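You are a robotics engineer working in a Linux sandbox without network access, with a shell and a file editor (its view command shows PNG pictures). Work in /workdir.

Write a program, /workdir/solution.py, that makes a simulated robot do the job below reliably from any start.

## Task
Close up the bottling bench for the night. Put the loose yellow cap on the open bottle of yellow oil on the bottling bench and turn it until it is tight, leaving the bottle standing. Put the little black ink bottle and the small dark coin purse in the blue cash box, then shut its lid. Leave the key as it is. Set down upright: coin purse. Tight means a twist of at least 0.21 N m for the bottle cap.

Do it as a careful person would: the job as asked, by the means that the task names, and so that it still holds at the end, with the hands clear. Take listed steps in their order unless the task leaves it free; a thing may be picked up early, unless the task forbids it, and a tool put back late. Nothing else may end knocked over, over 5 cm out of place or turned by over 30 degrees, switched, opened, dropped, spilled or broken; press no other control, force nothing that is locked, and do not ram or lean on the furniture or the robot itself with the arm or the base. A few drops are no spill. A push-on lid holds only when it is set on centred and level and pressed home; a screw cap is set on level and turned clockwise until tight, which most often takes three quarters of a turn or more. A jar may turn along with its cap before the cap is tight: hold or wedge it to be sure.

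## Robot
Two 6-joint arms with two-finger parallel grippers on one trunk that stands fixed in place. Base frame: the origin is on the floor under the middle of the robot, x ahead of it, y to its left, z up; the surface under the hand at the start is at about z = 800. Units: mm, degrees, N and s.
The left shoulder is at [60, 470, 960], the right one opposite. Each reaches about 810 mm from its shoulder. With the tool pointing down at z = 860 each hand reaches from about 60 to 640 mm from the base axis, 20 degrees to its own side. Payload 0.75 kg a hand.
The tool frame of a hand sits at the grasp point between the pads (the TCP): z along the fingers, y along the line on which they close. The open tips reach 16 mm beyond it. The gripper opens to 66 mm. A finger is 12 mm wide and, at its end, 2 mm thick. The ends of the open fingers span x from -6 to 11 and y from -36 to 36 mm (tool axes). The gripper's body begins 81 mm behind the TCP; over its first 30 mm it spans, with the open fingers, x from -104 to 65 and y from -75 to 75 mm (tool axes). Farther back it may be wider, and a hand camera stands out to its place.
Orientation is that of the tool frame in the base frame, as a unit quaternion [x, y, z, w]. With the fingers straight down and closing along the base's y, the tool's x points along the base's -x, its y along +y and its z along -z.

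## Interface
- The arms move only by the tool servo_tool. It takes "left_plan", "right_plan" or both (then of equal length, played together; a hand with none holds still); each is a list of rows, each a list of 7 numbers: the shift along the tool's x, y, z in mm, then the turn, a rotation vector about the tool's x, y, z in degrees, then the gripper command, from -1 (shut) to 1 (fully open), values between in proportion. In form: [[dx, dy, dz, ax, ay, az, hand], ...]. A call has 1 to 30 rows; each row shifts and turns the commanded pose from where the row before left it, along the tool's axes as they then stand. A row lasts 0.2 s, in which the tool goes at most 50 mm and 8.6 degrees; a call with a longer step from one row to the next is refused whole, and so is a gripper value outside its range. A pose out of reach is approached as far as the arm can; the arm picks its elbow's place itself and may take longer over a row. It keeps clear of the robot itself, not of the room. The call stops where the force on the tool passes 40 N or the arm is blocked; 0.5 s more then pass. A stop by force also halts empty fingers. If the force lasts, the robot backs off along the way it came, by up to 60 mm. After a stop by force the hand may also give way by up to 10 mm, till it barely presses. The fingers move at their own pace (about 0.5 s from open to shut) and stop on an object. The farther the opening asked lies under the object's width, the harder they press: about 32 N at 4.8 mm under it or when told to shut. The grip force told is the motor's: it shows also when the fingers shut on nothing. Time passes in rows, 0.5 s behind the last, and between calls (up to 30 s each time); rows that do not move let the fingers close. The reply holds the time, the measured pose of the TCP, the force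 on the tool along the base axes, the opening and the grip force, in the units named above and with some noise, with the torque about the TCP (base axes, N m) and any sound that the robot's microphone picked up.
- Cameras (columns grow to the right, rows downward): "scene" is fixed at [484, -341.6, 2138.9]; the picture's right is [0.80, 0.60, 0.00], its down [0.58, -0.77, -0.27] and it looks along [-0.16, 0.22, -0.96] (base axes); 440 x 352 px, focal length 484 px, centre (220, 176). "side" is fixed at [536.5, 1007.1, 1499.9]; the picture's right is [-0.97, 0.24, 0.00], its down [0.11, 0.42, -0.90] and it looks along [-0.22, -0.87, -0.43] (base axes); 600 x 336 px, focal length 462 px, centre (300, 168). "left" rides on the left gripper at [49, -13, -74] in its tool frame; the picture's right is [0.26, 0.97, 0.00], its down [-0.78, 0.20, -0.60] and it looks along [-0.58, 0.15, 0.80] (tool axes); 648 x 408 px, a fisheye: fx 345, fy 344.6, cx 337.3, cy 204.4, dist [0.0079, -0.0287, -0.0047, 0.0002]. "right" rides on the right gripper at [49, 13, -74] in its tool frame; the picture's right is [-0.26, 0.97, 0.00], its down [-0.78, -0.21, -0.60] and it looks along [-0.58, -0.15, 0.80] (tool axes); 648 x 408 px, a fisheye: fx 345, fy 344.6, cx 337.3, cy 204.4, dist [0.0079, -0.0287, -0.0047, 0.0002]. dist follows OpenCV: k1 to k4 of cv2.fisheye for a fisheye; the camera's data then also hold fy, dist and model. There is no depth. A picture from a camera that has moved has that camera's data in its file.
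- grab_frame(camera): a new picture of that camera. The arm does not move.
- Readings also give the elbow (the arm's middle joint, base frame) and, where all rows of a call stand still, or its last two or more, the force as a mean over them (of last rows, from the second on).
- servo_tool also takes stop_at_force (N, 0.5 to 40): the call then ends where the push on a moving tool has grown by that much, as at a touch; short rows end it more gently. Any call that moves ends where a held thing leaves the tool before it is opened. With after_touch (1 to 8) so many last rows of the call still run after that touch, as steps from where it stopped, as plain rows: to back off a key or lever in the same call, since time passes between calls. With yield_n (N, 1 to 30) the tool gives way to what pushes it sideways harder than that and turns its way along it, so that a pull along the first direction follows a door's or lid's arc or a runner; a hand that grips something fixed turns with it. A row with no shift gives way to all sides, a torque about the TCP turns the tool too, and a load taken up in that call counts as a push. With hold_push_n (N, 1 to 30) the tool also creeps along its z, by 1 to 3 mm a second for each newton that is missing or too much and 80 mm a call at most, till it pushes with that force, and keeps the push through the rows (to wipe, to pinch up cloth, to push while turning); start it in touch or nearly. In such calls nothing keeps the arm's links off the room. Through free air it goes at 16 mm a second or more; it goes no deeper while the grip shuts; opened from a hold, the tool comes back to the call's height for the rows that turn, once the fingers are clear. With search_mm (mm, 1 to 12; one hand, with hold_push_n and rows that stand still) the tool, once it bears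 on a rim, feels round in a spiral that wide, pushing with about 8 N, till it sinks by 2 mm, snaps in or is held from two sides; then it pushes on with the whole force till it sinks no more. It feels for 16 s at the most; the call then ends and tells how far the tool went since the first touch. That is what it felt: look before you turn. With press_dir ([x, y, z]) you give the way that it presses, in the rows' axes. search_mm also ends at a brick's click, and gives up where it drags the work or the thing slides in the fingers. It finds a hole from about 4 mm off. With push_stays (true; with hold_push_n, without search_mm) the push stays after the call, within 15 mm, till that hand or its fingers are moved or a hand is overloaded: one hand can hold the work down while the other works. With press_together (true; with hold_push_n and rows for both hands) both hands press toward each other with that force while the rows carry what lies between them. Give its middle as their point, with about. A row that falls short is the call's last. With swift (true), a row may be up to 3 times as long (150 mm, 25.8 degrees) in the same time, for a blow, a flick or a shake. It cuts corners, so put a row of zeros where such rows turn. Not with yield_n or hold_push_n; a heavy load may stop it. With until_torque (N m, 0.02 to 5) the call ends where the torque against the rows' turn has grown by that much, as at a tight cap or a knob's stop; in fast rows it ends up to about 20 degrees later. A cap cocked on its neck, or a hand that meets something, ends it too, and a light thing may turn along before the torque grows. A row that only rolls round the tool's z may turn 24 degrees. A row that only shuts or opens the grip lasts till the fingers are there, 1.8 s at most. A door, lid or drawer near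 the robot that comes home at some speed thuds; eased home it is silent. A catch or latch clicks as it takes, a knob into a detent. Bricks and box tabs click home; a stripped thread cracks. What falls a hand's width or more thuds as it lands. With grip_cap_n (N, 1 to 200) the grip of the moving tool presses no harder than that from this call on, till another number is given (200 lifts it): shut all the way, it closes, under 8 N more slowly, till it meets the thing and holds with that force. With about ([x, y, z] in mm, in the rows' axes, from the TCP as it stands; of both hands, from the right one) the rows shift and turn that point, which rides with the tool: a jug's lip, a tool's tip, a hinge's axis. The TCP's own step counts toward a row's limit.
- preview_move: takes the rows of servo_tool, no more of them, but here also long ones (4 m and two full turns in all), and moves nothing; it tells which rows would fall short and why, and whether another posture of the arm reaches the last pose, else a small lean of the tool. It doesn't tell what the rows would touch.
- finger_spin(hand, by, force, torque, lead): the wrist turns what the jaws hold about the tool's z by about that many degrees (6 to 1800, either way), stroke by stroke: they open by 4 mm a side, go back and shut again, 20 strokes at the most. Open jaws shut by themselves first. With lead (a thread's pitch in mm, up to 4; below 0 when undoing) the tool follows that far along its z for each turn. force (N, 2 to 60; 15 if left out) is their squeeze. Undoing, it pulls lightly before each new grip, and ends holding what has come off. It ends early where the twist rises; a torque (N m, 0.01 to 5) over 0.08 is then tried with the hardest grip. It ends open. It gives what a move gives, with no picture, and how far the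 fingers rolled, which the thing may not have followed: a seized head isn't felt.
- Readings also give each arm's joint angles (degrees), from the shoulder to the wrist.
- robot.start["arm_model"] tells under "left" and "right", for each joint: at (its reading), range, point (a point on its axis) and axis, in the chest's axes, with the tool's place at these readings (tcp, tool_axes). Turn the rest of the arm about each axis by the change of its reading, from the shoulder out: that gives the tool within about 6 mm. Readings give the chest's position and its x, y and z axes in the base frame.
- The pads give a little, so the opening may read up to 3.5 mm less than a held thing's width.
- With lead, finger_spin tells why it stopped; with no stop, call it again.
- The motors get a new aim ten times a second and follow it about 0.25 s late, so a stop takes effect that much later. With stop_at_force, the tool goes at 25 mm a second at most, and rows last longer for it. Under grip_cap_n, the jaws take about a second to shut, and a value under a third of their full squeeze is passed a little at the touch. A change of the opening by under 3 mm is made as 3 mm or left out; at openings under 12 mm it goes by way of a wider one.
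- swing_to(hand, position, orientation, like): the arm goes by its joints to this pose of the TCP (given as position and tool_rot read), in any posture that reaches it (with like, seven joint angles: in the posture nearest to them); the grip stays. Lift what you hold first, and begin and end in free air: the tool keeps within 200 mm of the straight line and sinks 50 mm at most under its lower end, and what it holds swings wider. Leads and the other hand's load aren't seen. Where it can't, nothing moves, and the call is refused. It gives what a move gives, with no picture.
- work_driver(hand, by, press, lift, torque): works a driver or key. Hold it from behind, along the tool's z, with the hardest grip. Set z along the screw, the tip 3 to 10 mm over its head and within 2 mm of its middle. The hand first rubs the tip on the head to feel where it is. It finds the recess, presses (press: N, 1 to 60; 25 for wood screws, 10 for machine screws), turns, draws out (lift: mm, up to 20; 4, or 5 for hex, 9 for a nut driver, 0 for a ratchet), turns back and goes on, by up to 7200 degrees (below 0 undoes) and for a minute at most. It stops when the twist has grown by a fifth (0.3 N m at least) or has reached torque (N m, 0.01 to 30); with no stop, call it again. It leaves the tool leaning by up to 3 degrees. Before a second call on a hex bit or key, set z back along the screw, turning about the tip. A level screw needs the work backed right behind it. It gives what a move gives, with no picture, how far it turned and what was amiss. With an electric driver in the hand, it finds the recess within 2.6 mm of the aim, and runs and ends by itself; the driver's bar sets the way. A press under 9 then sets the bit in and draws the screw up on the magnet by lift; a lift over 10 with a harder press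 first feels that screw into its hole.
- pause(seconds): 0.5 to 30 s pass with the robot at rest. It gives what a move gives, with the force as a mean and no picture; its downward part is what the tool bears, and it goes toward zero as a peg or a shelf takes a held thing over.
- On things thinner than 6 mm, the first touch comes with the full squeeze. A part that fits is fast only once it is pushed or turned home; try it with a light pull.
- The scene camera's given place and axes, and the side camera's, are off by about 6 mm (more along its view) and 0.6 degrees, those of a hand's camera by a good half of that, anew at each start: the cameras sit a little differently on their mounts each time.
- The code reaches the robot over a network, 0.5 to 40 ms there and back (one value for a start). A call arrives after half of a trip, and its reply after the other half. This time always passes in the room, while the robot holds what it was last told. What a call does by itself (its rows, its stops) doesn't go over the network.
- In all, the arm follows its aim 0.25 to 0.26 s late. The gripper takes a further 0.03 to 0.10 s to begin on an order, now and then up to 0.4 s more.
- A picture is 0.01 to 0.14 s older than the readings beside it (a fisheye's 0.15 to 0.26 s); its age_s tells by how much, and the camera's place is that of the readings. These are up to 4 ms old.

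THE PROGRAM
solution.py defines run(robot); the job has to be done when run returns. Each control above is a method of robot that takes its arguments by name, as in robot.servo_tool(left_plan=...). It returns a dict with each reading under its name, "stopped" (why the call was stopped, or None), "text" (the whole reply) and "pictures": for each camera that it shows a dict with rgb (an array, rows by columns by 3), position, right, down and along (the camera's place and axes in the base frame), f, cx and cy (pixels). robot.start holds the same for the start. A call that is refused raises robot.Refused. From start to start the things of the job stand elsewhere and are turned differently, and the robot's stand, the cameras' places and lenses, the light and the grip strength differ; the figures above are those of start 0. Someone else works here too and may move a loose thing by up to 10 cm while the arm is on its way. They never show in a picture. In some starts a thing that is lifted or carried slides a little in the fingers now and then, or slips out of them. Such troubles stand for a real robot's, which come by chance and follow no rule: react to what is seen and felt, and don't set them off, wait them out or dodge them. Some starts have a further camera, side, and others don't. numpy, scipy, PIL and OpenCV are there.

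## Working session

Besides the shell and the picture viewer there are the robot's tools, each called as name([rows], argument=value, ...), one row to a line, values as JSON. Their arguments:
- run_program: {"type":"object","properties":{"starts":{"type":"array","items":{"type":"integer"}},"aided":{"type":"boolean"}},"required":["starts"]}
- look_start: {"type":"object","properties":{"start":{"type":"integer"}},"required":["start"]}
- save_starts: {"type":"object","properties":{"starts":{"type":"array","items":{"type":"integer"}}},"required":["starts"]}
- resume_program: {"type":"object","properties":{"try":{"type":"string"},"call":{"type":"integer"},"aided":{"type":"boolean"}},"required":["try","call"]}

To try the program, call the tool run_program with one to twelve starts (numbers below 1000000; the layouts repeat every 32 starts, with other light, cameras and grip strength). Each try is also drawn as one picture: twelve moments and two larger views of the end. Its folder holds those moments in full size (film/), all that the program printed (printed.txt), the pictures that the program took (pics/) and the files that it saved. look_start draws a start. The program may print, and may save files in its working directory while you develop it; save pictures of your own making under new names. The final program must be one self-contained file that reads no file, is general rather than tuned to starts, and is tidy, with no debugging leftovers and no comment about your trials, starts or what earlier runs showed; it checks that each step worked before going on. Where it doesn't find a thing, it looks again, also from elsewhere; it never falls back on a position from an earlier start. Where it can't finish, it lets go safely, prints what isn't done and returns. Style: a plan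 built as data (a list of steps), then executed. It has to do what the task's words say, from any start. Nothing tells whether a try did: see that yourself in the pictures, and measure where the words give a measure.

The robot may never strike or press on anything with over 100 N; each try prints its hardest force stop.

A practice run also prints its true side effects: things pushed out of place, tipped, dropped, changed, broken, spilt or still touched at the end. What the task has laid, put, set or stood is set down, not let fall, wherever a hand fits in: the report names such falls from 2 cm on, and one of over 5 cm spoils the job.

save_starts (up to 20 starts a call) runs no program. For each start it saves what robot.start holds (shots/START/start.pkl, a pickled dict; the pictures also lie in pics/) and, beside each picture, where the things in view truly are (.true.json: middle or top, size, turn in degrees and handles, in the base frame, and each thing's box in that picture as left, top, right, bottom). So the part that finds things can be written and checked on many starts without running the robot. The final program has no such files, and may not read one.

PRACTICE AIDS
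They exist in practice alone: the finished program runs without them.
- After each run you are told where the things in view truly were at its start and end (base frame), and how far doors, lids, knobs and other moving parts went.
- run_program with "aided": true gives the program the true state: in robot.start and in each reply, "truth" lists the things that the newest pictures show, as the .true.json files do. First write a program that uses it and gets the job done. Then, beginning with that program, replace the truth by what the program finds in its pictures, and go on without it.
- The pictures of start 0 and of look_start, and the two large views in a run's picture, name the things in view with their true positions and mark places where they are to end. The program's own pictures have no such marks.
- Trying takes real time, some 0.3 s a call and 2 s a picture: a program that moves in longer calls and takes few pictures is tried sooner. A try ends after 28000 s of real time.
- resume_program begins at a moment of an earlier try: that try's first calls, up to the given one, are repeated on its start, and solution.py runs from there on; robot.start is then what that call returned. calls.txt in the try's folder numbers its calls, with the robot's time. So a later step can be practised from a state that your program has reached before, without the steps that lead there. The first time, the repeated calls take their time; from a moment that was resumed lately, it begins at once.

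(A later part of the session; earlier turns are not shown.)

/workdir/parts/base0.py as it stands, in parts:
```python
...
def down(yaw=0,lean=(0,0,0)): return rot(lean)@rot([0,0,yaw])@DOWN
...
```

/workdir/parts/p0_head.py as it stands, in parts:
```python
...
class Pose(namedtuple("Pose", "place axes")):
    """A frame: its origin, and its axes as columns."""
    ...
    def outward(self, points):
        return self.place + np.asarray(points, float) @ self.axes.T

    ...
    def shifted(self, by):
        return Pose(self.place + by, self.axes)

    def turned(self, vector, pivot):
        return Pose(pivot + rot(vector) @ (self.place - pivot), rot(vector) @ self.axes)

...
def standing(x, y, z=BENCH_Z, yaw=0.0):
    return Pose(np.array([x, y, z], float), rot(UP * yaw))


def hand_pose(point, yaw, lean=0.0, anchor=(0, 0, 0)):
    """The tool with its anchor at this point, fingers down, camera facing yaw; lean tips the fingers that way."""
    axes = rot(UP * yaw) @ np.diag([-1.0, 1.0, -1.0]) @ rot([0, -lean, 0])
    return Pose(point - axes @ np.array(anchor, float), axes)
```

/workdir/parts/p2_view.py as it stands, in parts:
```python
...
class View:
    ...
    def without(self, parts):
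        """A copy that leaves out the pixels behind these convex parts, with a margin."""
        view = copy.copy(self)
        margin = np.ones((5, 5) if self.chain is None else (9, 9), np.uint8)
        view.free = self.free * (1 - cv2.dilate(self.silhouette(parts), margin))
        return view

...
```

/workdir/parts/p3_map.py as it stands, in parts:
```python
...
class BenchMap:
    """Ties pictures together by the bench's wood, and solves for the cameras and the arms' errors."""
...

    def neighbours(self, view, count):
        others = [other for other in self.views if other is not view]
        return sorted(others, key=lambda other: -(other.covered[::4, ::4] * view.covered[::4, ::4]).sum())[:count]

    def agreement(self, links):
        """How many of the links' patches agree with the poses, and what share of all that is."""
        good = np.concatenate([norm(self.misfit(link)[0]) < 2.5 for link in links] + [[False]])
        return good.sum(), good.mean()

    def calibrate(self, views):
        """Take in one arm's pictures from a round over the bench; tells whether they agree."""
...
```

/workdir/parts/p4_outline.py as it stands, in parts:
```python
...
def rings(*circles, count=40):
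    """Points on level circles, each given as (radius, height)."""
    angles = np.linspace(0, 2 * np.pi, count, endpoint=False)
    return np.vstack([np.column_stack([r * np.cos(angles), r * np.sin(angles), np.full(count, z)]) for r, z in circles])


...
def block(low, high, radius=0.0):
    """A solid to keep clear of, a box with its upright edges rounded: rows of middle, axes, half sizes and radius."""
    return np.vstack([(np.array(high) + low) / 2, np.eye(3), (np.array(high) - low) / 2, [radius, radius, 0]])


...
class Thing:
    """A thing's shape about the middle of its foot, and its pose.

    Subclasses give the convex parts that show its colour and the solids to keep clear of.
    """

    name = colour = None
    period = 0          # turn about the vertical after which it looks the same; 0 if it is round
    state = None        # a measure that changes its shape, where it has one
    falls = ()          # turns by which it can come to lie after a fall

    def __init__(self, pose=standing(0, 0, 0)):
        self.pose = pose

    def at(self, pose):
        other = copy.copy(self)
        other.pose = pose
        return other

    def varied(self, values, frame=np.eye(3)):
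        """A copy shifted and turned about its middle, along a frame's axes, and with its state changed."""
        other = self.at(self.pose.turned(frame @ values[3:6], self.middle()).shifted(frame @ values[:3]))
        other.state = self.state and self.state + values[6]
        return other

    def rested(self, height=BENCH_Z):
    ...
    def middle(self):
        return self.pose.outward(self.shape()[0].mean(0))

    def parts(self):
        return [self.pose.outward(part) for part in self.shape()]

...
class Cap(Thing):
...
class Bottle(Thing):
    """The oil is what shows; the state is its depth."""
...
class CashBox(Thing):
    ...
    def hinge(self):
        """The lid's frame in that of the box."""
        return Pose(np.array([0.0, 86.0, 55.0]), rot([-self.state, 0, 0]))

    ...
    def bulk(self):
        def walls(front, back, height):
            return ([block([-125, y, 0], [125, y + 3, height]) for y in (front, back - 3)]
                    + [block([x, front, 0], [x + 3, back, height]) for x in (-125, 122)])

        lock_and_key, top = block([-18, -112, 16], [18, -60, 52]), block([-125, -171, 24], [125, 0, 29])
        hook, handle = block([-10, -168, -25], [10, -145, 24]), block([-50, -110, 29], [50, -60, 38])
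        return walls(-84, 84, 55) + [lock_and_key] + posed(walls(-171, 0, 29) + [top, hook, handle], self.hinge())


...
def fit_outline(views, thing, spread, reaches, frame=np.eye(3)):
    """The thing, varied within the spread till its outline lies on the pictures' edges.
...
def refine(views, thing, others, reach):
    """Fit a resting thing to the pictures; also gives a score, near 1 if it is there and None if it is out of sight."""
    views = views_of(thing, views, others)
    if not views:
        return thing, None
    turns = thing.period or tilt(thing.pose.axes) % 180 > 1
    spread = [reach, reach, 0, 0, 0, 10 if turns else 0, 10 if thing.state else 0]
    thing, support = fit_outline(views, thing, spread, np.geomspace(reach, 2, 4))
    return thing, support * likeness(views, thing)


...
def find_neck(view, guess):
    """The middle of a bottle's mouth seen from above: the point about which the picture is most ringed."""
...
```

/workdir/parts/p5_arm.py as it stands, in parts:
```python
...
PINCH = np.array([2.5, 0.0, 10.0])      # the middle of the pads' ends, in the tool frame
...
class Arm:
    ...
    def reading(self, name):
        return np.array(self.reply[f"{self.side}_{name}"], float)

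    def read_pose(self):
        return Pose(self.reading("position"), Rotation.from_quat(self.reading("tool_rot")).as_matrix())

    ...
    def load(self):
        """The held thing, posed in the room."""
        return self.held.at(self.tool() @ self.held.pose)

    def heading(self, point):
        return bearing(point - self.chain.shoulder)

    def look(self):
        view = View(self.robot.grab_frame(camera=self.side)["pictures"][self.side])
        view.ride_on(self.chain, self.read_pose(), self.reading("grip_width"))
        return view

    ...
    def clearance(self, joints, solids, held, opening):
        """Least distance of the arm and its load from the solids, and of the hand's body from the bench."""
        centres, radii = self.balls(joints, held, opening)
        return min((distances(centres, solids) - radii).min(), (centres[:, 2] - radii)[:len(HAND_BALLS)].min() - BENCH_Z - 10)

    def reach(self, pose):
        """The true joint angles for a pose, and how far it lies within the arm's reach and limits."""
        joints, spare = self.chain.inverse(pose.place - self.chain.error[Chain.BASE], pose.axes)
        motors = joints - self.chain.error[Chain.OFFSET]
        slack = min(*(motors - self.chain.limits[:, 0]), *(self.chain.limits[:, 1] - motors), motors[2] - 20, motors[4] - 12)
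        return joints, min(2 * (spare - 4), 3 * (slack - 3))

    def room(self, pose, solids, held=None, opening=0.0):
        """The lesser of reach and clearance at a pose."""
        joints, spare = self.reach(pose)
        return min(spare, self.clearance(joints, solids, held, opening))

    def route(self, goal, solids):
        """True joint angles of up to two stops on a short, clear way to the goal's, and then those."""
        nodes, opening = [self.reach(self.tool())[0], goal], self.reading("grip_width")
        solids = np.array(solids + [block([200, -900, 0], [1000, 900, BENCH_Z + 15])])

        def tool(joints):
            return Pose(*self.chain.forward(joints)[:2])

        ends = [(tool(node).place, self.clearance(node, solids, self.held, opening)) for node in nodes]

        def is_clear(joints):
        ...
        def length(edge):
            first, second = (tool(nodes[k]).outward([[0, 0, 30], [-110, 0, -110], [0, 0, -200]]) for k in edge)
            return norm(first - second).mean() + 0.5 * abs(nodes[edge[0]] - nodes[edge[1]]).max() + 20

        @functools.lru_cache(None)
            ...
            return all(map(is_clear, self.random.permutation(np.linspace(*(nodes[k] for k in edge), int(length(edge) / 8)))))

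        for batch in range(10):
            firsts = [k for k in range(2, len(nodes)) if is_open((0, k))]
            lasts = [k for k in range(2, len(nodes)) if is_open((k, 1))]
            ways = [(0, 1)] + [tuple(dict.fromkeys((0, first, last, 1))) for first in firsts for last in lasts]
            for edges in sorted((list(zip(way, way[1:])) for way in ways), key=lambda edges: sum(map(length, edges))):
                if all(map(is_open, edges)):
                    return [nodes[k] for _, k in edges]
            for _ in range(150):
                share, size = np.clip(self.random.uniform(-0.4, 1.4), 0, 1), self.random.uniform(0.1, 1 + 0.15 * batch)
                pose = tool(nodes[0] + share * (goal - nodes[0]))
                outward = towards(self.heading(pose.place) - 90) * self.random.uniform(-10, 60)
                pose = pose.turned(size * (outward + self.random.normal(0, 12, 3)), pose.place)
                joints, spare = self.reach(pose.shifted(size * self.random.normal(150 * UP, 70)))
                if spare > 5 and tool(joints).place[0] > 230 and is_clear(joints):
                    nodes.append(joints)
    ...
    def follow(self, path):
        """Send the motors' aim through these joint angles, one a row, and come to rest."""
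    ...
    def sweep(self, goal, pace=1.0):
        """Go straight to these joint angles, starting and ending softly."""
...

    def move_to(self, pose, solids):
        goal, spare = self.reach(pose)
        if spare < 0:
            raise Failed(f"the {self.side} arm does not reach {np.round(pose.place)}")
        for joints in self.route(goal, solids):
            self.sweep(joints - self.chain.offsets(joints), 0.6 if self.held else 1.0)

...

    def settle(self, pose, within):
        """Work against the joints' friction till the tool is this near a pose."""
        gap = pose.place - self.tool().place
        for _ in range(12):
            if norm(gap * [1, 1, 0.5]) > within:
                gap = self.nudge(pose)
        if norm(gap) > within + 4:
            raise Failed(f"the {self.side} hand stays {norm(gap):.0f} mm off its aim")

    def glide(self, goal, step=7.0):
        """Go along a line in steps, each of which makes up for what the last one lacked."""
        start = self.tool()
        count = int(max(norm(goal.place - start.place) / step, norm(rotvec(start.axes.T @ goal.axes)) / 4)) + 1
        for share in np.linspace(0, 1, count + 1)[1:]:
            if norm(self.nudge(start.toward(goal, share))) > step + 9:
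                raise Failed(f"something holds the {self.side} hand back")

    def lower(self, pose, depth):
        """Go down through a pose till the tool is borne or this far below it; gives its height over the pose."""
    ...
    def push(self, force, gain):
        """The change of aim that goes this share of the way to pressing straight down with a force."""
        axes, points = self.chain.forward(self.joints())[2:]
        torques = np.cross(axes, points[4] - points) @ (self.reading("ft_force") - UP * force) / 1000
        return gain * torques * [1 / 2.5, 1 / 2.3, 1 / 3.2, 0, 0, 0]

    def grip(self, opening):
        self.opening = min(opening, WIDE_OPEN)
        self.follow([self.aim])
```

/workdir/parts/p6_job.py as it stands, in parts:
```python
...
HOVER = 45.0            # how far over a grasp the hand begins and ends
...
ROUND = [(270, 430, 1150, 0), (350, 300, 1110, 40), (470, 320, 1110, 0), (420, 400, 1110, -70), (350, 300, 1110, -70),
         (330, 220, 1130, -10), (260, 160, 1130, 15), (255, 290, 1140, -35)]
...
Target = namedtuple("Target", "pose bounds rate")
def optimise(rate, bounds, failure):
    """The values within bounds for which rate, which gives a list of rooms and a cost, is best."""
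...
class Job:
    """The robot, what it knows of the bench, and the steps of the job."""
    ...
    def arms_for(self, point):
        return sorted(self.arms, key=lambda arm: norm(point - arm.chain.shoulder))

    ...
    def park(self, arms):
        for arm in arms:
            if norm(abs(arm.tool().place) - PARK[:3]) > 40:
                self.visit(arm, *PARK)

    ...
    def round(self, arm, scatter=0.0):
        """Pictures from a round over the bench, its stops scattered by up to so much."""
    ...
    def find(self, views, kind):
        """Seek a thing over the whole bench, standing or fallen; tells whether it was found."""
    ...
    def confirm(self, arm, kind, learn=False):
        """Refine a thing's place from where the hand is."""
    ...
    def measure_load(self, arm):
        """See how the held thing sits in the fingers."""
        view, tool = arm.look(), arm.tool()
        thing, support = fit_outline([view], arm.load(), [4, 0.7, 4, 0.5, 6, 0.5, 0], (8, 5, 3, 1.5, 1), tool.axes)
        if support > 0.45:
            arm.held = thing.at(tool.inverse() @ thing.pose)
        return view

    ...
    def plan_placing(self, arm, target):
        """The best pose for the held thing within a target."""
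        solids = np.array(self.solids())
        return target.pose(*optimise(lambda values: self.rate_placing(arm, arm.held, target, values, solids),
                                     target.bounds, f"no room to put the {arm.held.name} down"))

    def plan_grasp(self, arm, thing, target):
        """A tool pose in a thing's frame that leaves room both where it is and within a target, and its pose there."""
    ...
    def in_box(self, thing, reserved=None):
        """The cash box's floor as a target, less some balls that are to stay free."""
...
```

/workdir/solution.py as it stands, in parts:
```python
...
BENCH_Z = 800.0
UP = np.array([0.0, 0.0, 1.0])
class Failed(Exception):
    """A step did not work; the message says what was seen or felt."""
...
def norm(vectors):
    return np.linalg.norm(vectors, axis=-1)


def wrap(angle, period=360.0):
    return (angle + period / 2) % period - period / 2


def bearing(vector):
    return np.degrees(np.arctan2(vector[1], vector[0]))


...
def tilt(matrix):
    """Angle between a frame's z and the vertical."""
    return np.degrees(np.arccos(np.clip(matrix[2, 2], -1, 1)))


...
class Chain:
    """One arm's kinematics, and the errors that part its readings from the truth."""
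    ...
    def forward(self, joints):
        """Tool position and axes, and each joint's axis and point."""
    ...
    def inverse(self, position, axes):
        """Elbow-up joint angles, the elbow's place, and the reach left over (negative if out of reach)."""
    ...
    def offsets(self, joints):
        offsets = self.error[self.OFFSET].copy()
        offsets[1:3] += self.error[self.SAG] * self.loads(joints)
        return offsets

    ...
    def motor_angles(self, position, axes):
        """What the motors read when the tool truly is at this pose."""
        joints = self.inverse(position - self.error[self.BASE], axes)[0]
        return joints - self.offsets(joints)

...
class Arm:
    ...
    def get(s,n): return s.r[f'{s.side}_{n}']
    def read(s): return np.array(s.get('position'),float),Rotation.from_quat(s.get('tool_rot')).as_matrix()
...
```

View /workdir/v/a.png

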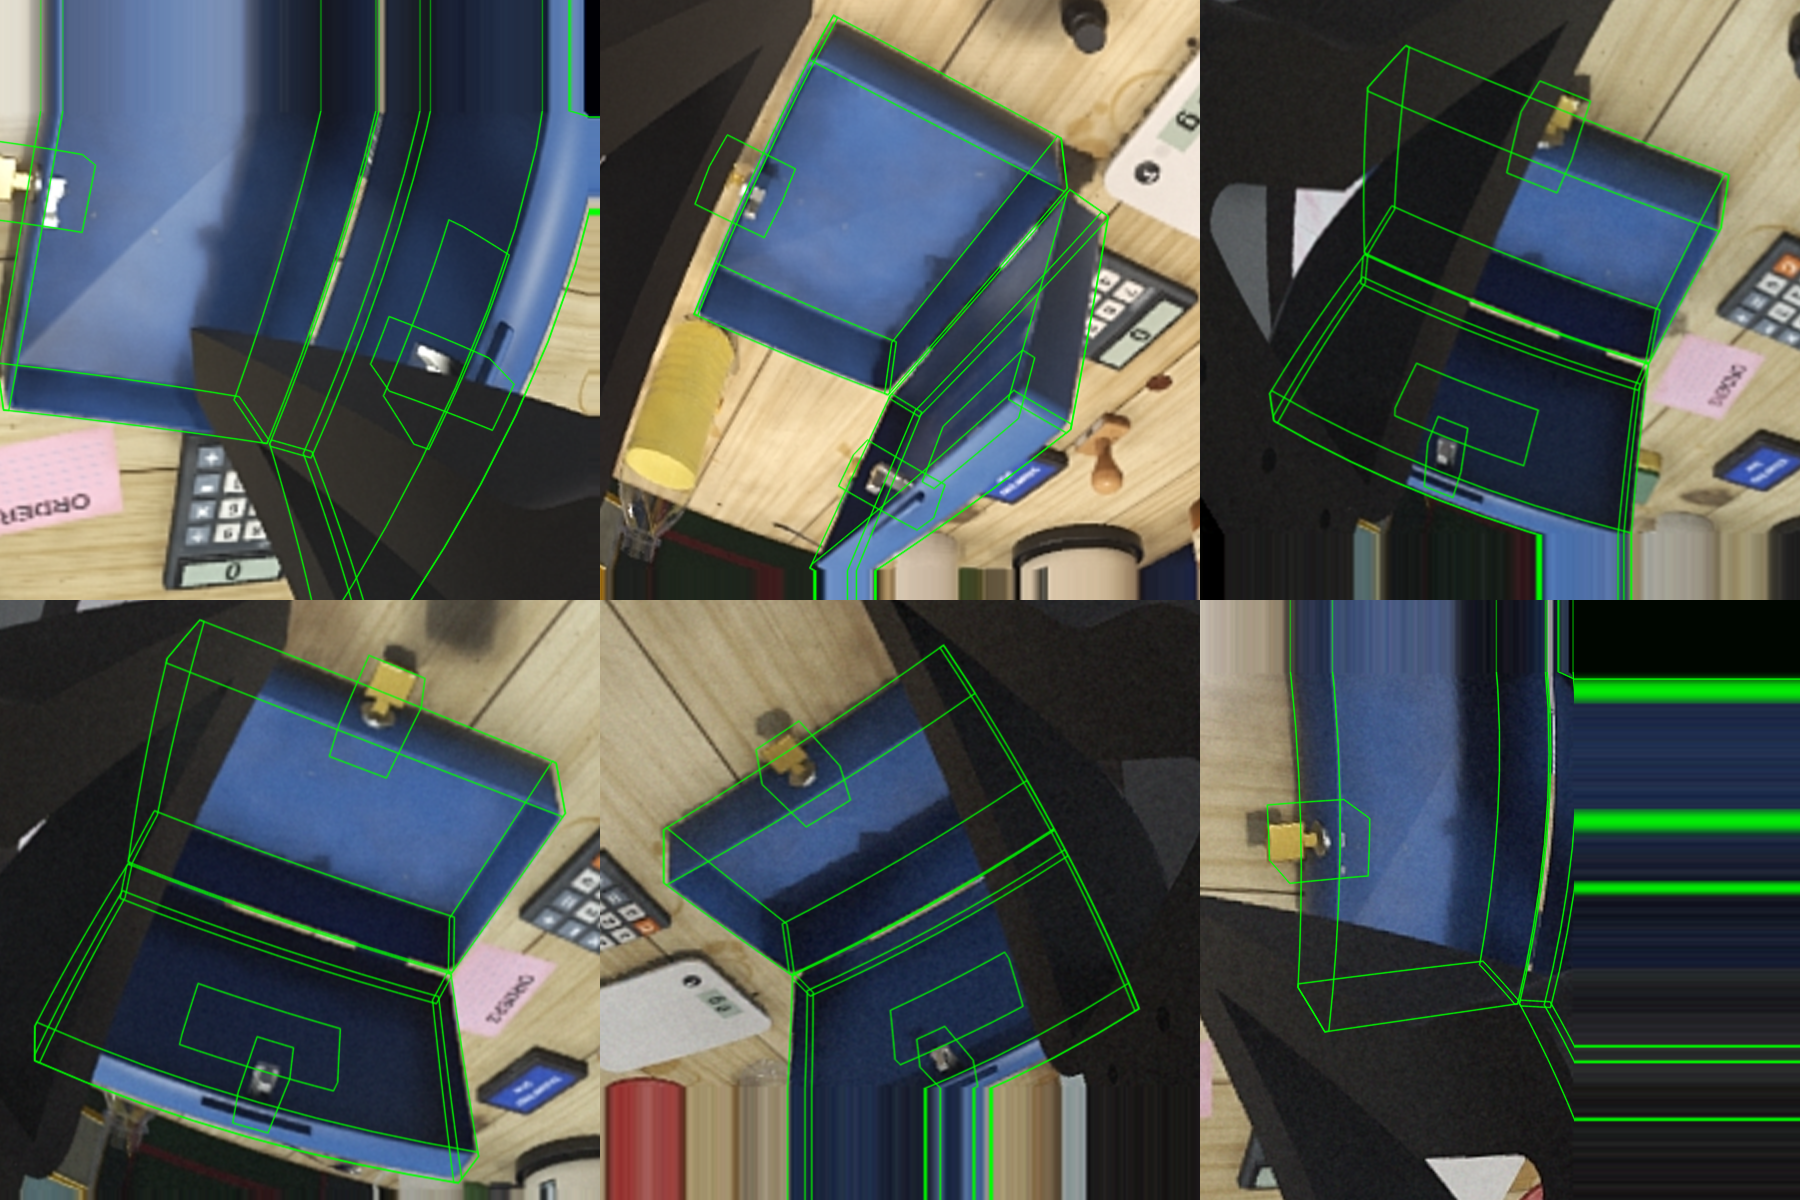

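```bash
cd /workdir && python3 - <<'E'
s=open('parts/p4_outline.py').read()
s=s.replace("block([-18, -112, 16], [18, -60, 52])","block([-18, -113, 20], [18, -70, 44])").replace("block([-10, -168, -25], [10, -145, 24])","block([-8, -168, -21], [8, -152, 24])")
s=s.replace('''    def at(self, pose):
        other = copy.copy(self)
        other.pose = pose
        return other
''','''    def at(self, pose=None, state=None):
        other = copy.copy(self)
        other.pose, other.state = pose or self.pose, self.state if state is None else state
        return other
''')
s=s.replace('''        other = self.at(self.pose.turned(frame @ values[3:6], self.middle()).shifted(frame @ values[:3]))
        other.state = self.state and self.state + values[6]
        return other
''','''        return self.at(self.pose.turned(frame @ values[3:6], self.middle()).shifted(frame @ values[:3]), self.state + values[6])
''')
s=s.replace("    state = None        # a measure","    state = 0.0         # a measure").replace("10 if thing.state else 0","10 if type(thing).state else 0")
open('parts/p4_outline.py','w').write(s)

s=open('parts/p5_arm.py').read()
s=s.replace('''    def route(self, goal, solids):
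        """True joint angles of up to two stops on a short, clear way to the goal's, and then those."""
''','''    def span(self, first, last):
        """A measure in mm of the way between two sets of joint angles."""
        marks = [Pose(*self.chain.forward(joints)[:2]).outward([[0, 0, 30], [-110, 0, -110], [0, 0, -200]])
                 for joints in (first, last)]
        return norm(marks[0] - marks[1]).mean() + 0.5 * abs(first - last).max()

    def route(self, goal, solids):
        """A short, clear way from the present true joint angles to the goal's, with up to two stops between."""
''')
s=s.replace('''            first, second = (tool(nodes[k]).outward([[0, 0, 30], [-110, 0, -110], [0, 0, -200]]) for k in edge)
            return norm(first - second).mean() + 0.5 * abs(nodes[edge[0]] - nodes[edge[1]]).max() + 20
''','''            return self.span(*(nodes[k] for k in edge)) + 20
''')
s=s.replace("return [nodes[k] for _, k in edges]","return [(nodes[first], nodes[last]) for first, last in edges]")
a=s.index("    def move_to"); b=s.index("    def settle")
s=s[:a]+'''    def step(self, goal):
        """Shift each motor's aim by what its joint lacks to these angles, which makes up for its friction."""
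        self.follow(np.linspace(self.aim, self.aim + np.clip(goal - self.joints(), -8, 8), 3)[1:])

    def move_to(self, pose, solids):
        """Go to a pose around the solids: in sweeps where there is room, else in small steps."""
        goal, spare = self.reach(pose)
        if spare < 0:
            raise Failed(f"the {self.side} arm does not reach {np.round(pose.place)}")
        opening = self.reading("grip_width")
        for first, last in self.route(goal, solids):
            way = np.linspace(first, last, int(self.span(first, last) / 8) + 2)[1:]
            for tight, run in itertools.groupby(way, lambda joints: self.clearance(joints, solids, self.held, opening) < 16):
                motors = [joints - self.chain.offsets(joints) for joints in run]
                for angles in motors if tight else []:
                    self.step(angles)
                if not tight:
                    self.sweep(motors[-1], 0.6 if self.held else 1.0)

    def nudge(self, pose):
        """One step toward a pose; gives what the tool then lacks to it."""
        self.step(self.chain.motor_angles(*pose))
        return pose.place - self.tool().place

'''+s[b:]
open('parts/p5_arm.py','w').write(s)

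s=open('parts/p6_job.py').read()
s+='''
    def on_neck(self):
        """The bottle's mouth as a target for the cap."""
        mouth = self.things[Bottle].pose.outward(UP * Bottle.HEIGHT)
        return Target(lambda yaw: standing(*mouth, yaw), [(-200, 200)], lambda pose: ([], 0.0))

    def close_on(self, arm, kind, grasp):
        """Shut the fingers on a thing, from its hover, looking twice on the way down."""
        pose = self.confirm(arm, kind, learn=True).pose @ grasp
        arm.settle(pose.shifted(UP * HOVER), 4)
        arm.glide(pose.shifted(UP * 6))
        arm.glide(pose, 3.5)
        thing = self.confirm(arm, kind)
        arm.settle(thing.pose @ grasp, 1.2)
        arm.grip(0)
        width = arm.reading("grip_width")
        if abs(width + 1.5 - thing.width) > 6:
            raise Failed(f"the fingers shut to {width:.0f} mm, so not on the {thing.name}")
        held = thing.at(arm.tool().inverse() @ thing.pose)
        arm.held = held.at(held.pose.shifted([0, -held.middle()[1], 0]))

    def pick(self, arm, kind, target, lift=HOVER):
        grasp = self.plan_grasp(arm, self.things[kind], target)[0]
        self.park([other for other in self.arms if other is not arm])
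        arm.grip(kind.width + 16)
        arm.move_to((self.things[kind].pose @ grasp).shifted(UP * HOVER), self.solids())
        self.close_on(arm, kind, grasp)
        arm.glide(arm.tool().shifted(UP * lift))

    def carry(self, arm, target):
        """Bring the held thing over its best place within a target; gives its pose there."""
        self.measure_load(arm)
        goal = self.plan_placing(arm, target)
        arm.move_to((goal @ arm.held.pose.inverse()).shifted(UP * HOVER), self.solids())
        return goal

    def let_go(self, arm):
        thing, arm.held = arm.load(), None
        self.things[type(thing)] = thing
        above = arm.tool().shifted(UP * HOVER)
        arm.grip(thing.width + 12)
        arm.glide(above, 5)

    def put(self, arm, target):
        goal, kind = self.carry(arm, target), type(arm.held)
        self.measure_load(arm)
        pose = goal @ arm.held.pose.inverse()
        arm.glide(pose.shifted(UP * 10))
        height = arm.lower(pose, 8)
        if height > 8:
            raise Failed(f"the {kind.name} was held up {height:.0f} mm over its place")
        self.let_go(arm)
        self.things[kind] = self.things[kind].at(goal)
        self.confirm(arm, kind)

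    def swing_lid(self, angle):
        """Push the lid along its arc to an angle with shut fingertips; gives the arm that did."""
        box = self.things[CashBox]
        side, lead = (35, 8) if angle < box.state else (-10, -8)
        angles = np.linspace(box.state, angle, 4)
        solids = [np.array(self.solids(CashBox) + box.at(state=now).solids()) for now in angles]

        def tool(now, along, yaw, lean):
            return hand_pose((box.pose @ box.at(state=now).hinge()).outward([along, -152, side]), yaw, lean, PINCH)

        def rate(values):
            arm = self.arms[int(values[0])]
            rooms = [arm.room(tool(now + lead, *values[1:]), each) for now, each in zip(angles, solids)]
            return rooms, 0.05 * abs(values[1]) + 0.1 * abs(values[3])

        choice, *values = optimise(rate, [(0, 1.99), (-100, 100), (-200, 200), (-40, 45)], "no room to push the lid")
        arm = self.arms[int(choice)]
        self.park([other for other in self.arms if other is not arm])
        arm.grip(0)
        arm.move_to(tool(box.state + lead, *values), self.solids())
        for now in np.linspace(box.state + lead, angle, int(abs(box.state + lead - angle) / 2.5) + 2)[1:]:
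            if norm(arm.nudge(tool(now, *values))) > 16:
                raise Failed(f"the lid does not go past {now:.0f} degrees")
            self.things[CashBox] = box.at(state=np.clip(now, *sorted((box.state, angle))))
        return arm

    # ---- the steps

    def survey(self):
        """Calibrate both arms and find the things."""
        scene = self.scene()
        self.map, views = BenchMap(scene, [arm.chain for arm in self.arms]), [scene]
        for arm in self.arms:
            views += self.round(arm)
            if not self.map.calibrate(views[-len(ROUND):]):
                raise Failed(f"the {arm.side} hand's pictures of the bench do not agree")
        self.find(views, CappedBottle)
        for kind in (CashBox, Bottle, Cap, Purse, Ink):
            if not self.find(views, kind):
                raise Failed(f"the {kind.name} is not to be seen")

    def sight_neck(self, arm):
        """Look straight down into the bottle's mouth, and correct its place by that."""
        bottle, solids = self.things[Bottle], self.solids()
        mouth, eye = bottle.pose.outward(UP * (Bottle.HEIGHT - 4)), self.map.eye(arm.chain)
        yaw, = optimise(lambda values: ([arm.room(hand_pose(mouth + UP * 145, values[0], -12, eye), solids, arm.held) - 5],
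                                        0.01 * abs(wrap(values[0] - bearing(-arm.tool().axes[:, 0])))),
                        [(-200, 200)], "no room to look into the bottle")
        pose = hand_pose(mouth + UP * 145, yaw, -12, eye)
        arm.move_to(pose, solids)
        arm.settle(pose, 2)
        view = arm.look()
        found, score = find_neck(view.without(arm.load().parts()), mouth)
        self.things[Bottle] = bottle.at(bottle.pose.shifted(found - mouth))

    def seat_cap(self):
        arm = self.arms_for(self.things[Bottle].middle())[0]
        if not arm.held:
            self.pick(arm, Cap, self.on_neck())
        self.sight_neck(arm)
        goal = self.carry(arm, self.on_neck())
        for offset in [np.zeros(3)] * 2 + list(rings((1.3, 0), count=5)):
            self.measure_load(arm)
            pose = goal.shifted(offset) @ arm.held.pose.inverse()
            arm.glide(pose.shifted(UP * 14))
            if arm.lower(pose, 12) < -4.5:
                return self.let_go(arm)
            arm.glide(pose.shifted(UP * 22))
        raise Failed("the cap stays on the rim of the bottle's mouth")

    def grip_cap(self, arm, turn):
        """Take the cap on the bottle from straight above, with the wrist turned so far from its middle."""
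        def pose():
            cap = self.things[Cap]
            return hand_pose(cap.pose.outward(UP * 18), arm.heading(cap.pose.place) + turn)

        arm.grip(Cap.width + 16)
        arm.move_to(pose().shifted(UP * 32), self.solids(Bottle))
        for height in (14, 0):
            cap, support = fit_outline([arm.look()], self.things[Cap], [6, 6, 4, 0, 0, 0, 0], (8, 4, 2, 1))
            if support < 0.6:
                raise Failed("the cap is not where it was set")
            self.things[Cap] = cap
            arm.glide(pose().shifted(UP * height), 4)
        arm.settle(pose(), 0.6)
        arm.grip(0)
        if abs(arm.reading("grip_width") + 1.5 - Cap.width) > 4:
            raise Failed("the fingers did not shut on the cap")

    def twist(self, arm, force, stroke):
        """Turn the gripped cap clockwise, pressing the bottle to the bench so that it does not turn along.

        Gives the torques that were read since the cap began to resist.
        """
        unloaded, height, torques = arm.aim, arm.tool().place[2], []
        for share in (0.3, 0.6, 0.9):
            arm.follow([arm.aim + arm.push(share * 16, 0.6)])
        while arm.aim[5] - unloaded[5] < stroke and arm.tool().place[2] > BENCH_Z + Bottle.HEIGHT + 3:
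            step = arm.push(force if torques else 16, 0.4 if torques else 0.25) + np.eye(6)[5] * (3 if torques else 10)
            arm.follow([arm.aim + step / 2, arm.aim + step])
            torque = arm.reading("ft_torque")[2]
            torques = torques + [torque] if torque > 0.14 else []
            if len(torques) >= 12 or (len(torques) >= 4 and np.mean(torques[-4:]) > 0.33):
                break
        arm.follow(np.linspace(arm.aim, np.r_[unloaded[:5], arm.joints()[5]], 4)[1:])
        return torques

    def tighten_cap(self):
        arm = self.arms_for(self.things[Bottle].middle())[0]
        self.things[Cap] = Cap(standing(*self.things[Cap].pose.place))
        for _ in range(5):
            self.grip_cap(arm, 140)
            torques = self.twist(arm, 27, 280)
            above = arm.tool().shifted(UP * 32)
            arm.grip(Cap.width + 16)
            arm.glide(above, 5)
            if len(torques) >= 4 and np.mean(torques[-4:]) > 0.27:
                return
        raise Failed("the cap does not get tight")

    def stow(self, kind):
        arm = self.arms_for(self.things[kind].middle())[0]
        target = self.in_box(self.things[kind])
        if not arm.held:
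            self.pick(arm, kind, target)
        self.put(arm, target)

    def shut_lid(self):
        arm = self.swing_lid(2)
        pose = arm.tool().shifted(-UP * 5)
        arm.lower(pose, 8)
        unloaded = arm.aim
        for _ in range(4):
            arm.follow([arm.aim + arm.push(32, 0.5)])
        arm.follow([unloaded])
        self.things[CashBox] = self.things[CashBox].at(state=0)
        arm.glide(pose.shifted(UP * 30))


'''
open('parts/p6_job.py','w').write(s)
s=open('parts/p3_map.py').read()
s=s.replace('''    def neighbours(self''','''    def eye(self, chain):
        """Where an arm's camera sits in its tool frame."""
        return next(view for view in self.views if view.chain is chain).mount[0] + chain.error[Chain.MOUNT][:3]

    def neighbours(self''')
open('parts/p3_map.py','w').write(s)
E
cat > parts/dbg.py <<'E'


# ================= development logging
import pickle, time, sys, traceback, builtins, os
np.set_printoptions(suppress=True,linewidth=200)
def log(*a):
    with open('log.txt','a') as f: builtins.print(*[np.round(x,2) if isinstance(x,(np.ndarray,float,np.floating)) else x for x in a],file=f)
def print(*a): builtins.print(*a); log('##',*a)
PICS=[]; TRUTH={}; NCALL=[0]; JOB=[None]
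def _note(r):
    out=[]
    for t in r.get('truth') or []:
        if t['name'] in('oil bottle','bottle cap','ink bottle','coin purse','cash box','cash box lid','cash box key') and 'centre' in t and not(t['name']=='bottle cap' and t['centre'][1]>300):
            v=[t['now']] if 'now' in t else [int(x) for x in t['centre']+[t['yaw'],t['tilt']]]
            if TRUTH.get(t['name'])!=v: TRUTH[t['name']]=v; out.append(t['name'].replace('bottle','').replace('cash box ','').strip()+str(v).replace(',',''))
    return ' '.join(out)
def _wrap(cls,name,after):
    f=getattr(cls,name) if cls else globals()[name]
    @functools.wraps(f)
    def g(*a,**k):
        r=None
        try: r=f(*a,**k); return r
        finally: after(r,*a)
    setattr(cls,name,g) if cls else globals().__setitem__(name,g)
def _where(): return '/'.join([f.name for f in traceback.extract_stack() if f.filename==_where.__code__.co_filename and f.name not in('g','_where','_follow','_look','_fit','run','step','nudge','<lambda>','<module>','main')][-2:])
def _follow(r,a,path):
    NCALL[0]+=1+len(path)//30; p=a.tool(); ex=[l for l in a.reply['text'].split('\n') if not l.startswith(('left_','right_','clock','chest','right joints','left joints','stops so far'))]
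    lag=a.read_pose().place-a.chain.forward(a.aim)[0]
    log(NCALL[0],a.side[0],_where(),np.round(p.place,1),'lag',np.int32(np.round(lag)),'J6',round(a.joints()[5]),'F',np.int32(np.round(a.reading('ft_force'))),'Tz',a.reading('ft_torque')[2],'w',a.reading('grip_width'),_note(a.reply),*ex)
_wrap(Arm,'follow',_follow)
def _pack(v): return {k:(np.uint8(x) if k=='rgb' else x) for k,x in v.__dict__.items() if k not in('red','blue','bright','cold','texture','covered')}
def _look(v,*a):
    if v is not None: NCALL[0]+=1; v.n=len(PICS); v.tag=_where(); PICS.append(v)
_wrap(Arm,'look',_look); _wrap(Job,'scene',_look)
FITS=[]
def _fit(r,views,thing,*a):
    if r and len(views)==1 and 'search' not in [f.name for f in traceback.extract_stack()]:
        t=r[0]; FITS.append((views[0].n,t.name,t.parts(),r[1])); log('  fit',views[0].n,_where(),t.name,np.round(t.pose.place,1),'d',np.round(t.middle()-thing.middle(),1),'yaw',round(bearing(t.pose.axes[:,0])),'tilt',round(tilt(t.pose.axes),1),'state',round(t.state,1),'sup',r[1])
_wrap(None,'fit_outline',_fit)
_wrap(None,'refine',lambda r,*a:r and 'search' not in [f.name for f in traceback.extract_stack()] and log('  refine',r[0].name,r[0].pose.place,r[0].state,r[1]))
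_wrap(None,'search',lambda r,*a:r and log('  search',r[0].name,r[0].pose.place,round(bearing(r[0].pose.axes[:,0])),round(tilt(r[0].pose.axes)),r[0].state,r[1]))
_wrap(None,'find_neck',lambda r,v,g:r and log('  neck',v.n,r[0],'d',r[0]-g,r[1],'cam',v.place-r[0]))
_wrap(None,'optimise',lambda r,rate,b,f,*a:log('  opt',f[11:],r,*([] if r is None else [np.round(rate(r)[0])])))
_wrap(BenchMap,'calibrate',lambda r,m,V:log('  cal',r,m.agreement(m.links),V[0].chain.error))
_wrap(Job,'__init__',lambda r,j,robot:(JOB.__setitem__(0,j),log(_note(robot.start))))
_wrap(Job,'measure_load',lambda r,j,a:a.held and log('  held',a.held.middle(),a.held.pose.axes[:,2]*57.3))
_run=run
def run(robot):
    t0=time.process_time()
    try: _run(robot)
    except Exception: log(traceback.format_exc()); raise
    finally:
        log('cpu',time.process_time()-t0)
        pickle.dump(dict(views=[{k:(tuple(x) if k=='mount' and x else x) for k,x in _pack(v).items() if k!='chain'} for v in PICS],fits=FITS),open('data.pkl','wb'))
E
cat > parts/exp7.py <<'E'
def run(robot):
    j=Job(robot); j.survey(); j.seat_cap(); j.tighten_cap(); j.swing_lid(102); j.stow(Ink); j.stow(Purse); j.shut_lid(); j.scene()
E
cat parts/p[0-9]_*.py parts/exp7.py parts/dbg.py > solution.py; python3 -c "import solution"
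```

```text
(no output)
```

run_program(starts=[14,0], aided=true)

```text
start 14: the program crashed; ended at 63 s after 39 calls; force stops 0; side effects: none; picture: runs/017_start14/film.png
truly, at the start (base frame, mm): oil bottle middle [378.0, -183.0, 912.0], turned -94.0 degrees; coin purse middle [307.0, 230.0, 832.0], turned -96.0 degrees; cash box top [416.0, 22.0, 804.0], turned 172.0 degrees; ink bottle middle [500.0, 230.0, 824.0], turned -90.0 degrees; cash box lid middle [405.0, -64.0, 945.0], turned to 76.0 degrees (shut 0.0, open 105.0); cash box key middle [424.0, 110.0, 830.0], turned to 90.0 degrees (shut 0.0, open 90.0); cash box middle [416.0, 21.0, 829.0], turned 172.0 degrees; lid middle [500.0, 230.0, 845.0], turned -90.0 degrees; bottle cap middle [420.0, -300.0, 807.0], turned -90.0 degrees
truly, at the end (base frame, mm): oil bottle middle [378.0, -183.0, 912.0], turned -94.0 degrees; coin purse middle [307.0, 230.0, 832.0], turned -96.0 degrees; cash box top [416.0, 22.0, 804.0], turned 172.0 degrees; ink bottle middle [500.0, 230.0, 824.0], turned -90.0 degrees; cash box lid middle [405.0, -64.0, 945.0], turned to 76.0 degrees (shut 0.0, open 105.0); bottle cap middle [640.0, 420.0, 1020.0], turned 30.0 degrees; bottle cap middle [420.0, -300.0, 807.0], turned -90.0 degrees
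truly, parts that move: cash box lid turns from 0 (shut) to 105 (open) degrees: 76 at the start, 76 to 76 on the way, 76 at the end; cash box key turns from 0 (shut) to 90 (open) degrees: 90 at the start, 90 to 90 on the way, 90 at the end; ink pad lid turns from 0 (shut) to 150 (open) degrees: -0 at the start, -0 to -0 on the way, -0 at the end; plus key slides from 0 (shut) to 2 (open) mm: -0 at the start, -0 to -0 on the way, -0 at the end; kitchen scale tare button slides from 0 (shut) to 2 (open) mm: -0 at the start, -0 to -0 on the way, -0 at the end; clear key slides from 0 (shut) to 2 (open) mm: -0 at the start, -0 to -0 on the way, -0 at the end; 1 key slides from 0 (shut) to 2 (open) mm: -0 at the start, -0 to -0 on the way, -0 at the end; 0 key slides from 0 (shut) to 2 (open) mm: -0 at the start, -0 to -0 on the way, -0 at the end
Traceback (most recent call last):
  File "solution.py", line 1451, in run
    try: _run(robot)
         ~~~~^^^^^^^
  File "solution.py", line 1401, in run
    j=Job(robot); j.survey(); j.seat_cap(); j.tighten_cap(); j.swing_lid(102); j.stow(Ink); j.stow(Purse); j.shut_lid(); j.scene()
                  ~~~~~~~~^^
  File "solution.py", line 1300, in survey
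    raise Failed(f"the {kind.name} is not to be seen")
<run_path>.Failed: the bottle cap is not to be seen

start 0: the program crashed; ended at 63 s after 39 calls; force stops 0; side effects: none; picture: runs/017_start0/film.png
truly, at the start (base frame, mm): oil bottle middle [343.0, -203.0, 912.0], turned -93.0 degrees; coin purse middle [278.0, 117.0, 832.0], turned -82.0 degrees; cash box top [410.0, 20.0, 804.0], turned -90.0 degrees; ink bottle middle [450.0, 230.0, 824.0], turned -90.0 degrees; cash box lid middle [497.0, 20.0, 945.0], turned to 76.0 degrees (shut 0.0, open 105.0); cash box key middle [321.0, 16.0, 830.0], turned to 90.0 degrees (shut 0.0, open 90.0); cash box middle [411.0, 20.0, 829.0], turned -90.0 degrees; lid middle [450.0, 230.0, 845.0], turned -90.0 degrees; bottle cap middle [370.0, -300.0, 807.0], turned -90.0 degrees; clear key middle [542.0, 66.0, 817.0], slid to -0.0 (shut 0.0, open 2.0); 0 key middle [542.0, 42.0, 817.0], slid to -0.0 (shut 0.0, open 2.0); equals key middle [542.0, 18.0, 817.0], slid to -0.0 (shut 0.0, open 2.0); plus key middle [542.0, -6.0, 817.0], slid to -0.0 (shut 0.0, open 2.0); kitchen scale tare button middle [551.0, 162.0, 819.0], slid to -0.0 (shut 0.0, open 2.0); 1 key middle [565.0, 66.0, 817.0], slid to -0.0 (shut 0.0, open 2.0); 2 key middle [565.0, 42.0, 817.0], slid to -0.0 (shut 0.0, open 2.0)
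truly, at the end (base frame, mm): oil bottle middle [343.0, -203.0, 912.0], turned -93.0 degrees; coin purse middle [278.0, 117.0, 832.0], turned -82.0 degrees; cash box top [410.0, 20.0, 804.0], turned -90.0 degrees; ink bottle middle [450.0, 230.0, 824.0], turned -90.0 degrees; cash box lid middle [497.0, 20.0, 945.0], turned to 76.0 degrees (shut 0.0, open 105.0); bottle cap middle [590.0, 420.0, 1020.0], turned 30.0 degrees; bottle cap middle [370.0, -300.0, 807.0], turned -90.0 degrees; empty bottle middle [590.0, 420.0, 912.0], turned 30.0 degrees
truly, parts that move: cash box lid turns from 0 (shut) to 105 (open) degrees: 76 at the start, 76 to 76 on the way, 76 at the end; cash box key turns from 0 (shut) to 90 (open) degrees: 90 at the start, 90 to 90 on the way, 90 at the end; clear key slides from 0 (shut) to 2 (open) mm: -0 at the start, -0 to -0 on the way, -0 at the end; 0 key slides from 0 (shut) to 2 (open) mm: -0 at the start, -0 to -0 on the way, -0 at the end; equals key slides from 0 (shut) to 2 (open) mm: -0 at the start, -0 to -0 on the way, -0 at the end; plus key slides from 0 (shut) to 2 (open) mm: -0 at the start, -0 to -0 on the way, -0 at the end; kitchen scale tare button slides from 0 (shut) to 2 (open) mm: -0 at the start, -0 to -0 on the way, -0 at the end; 1 key slides from 0 (shut) to 2 (open) mm: -0 at the start, -0 to -0 on the way, -0 at the end
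Traceback (most recent call last):
  File "solution.py", line 1451, in run
    try: _run(robot)
         ~~~~^^^^^^^
  File "solution.py", line 1401, in run
    j=Job(robot); j.survey(); j.seat_cap(); j.tighten_cap(); j.swing_lid(102); j.stow(Ink); j.stow(Purse); j.shut_lid(); j.scene()
                  ~~~~~~~~^^
  File "solution.py", line 1300, in survey
    raise Failed(f"the {kind.name} is not to be seen")
<run_path>.Failed: the bottle cap is not to be seen
```

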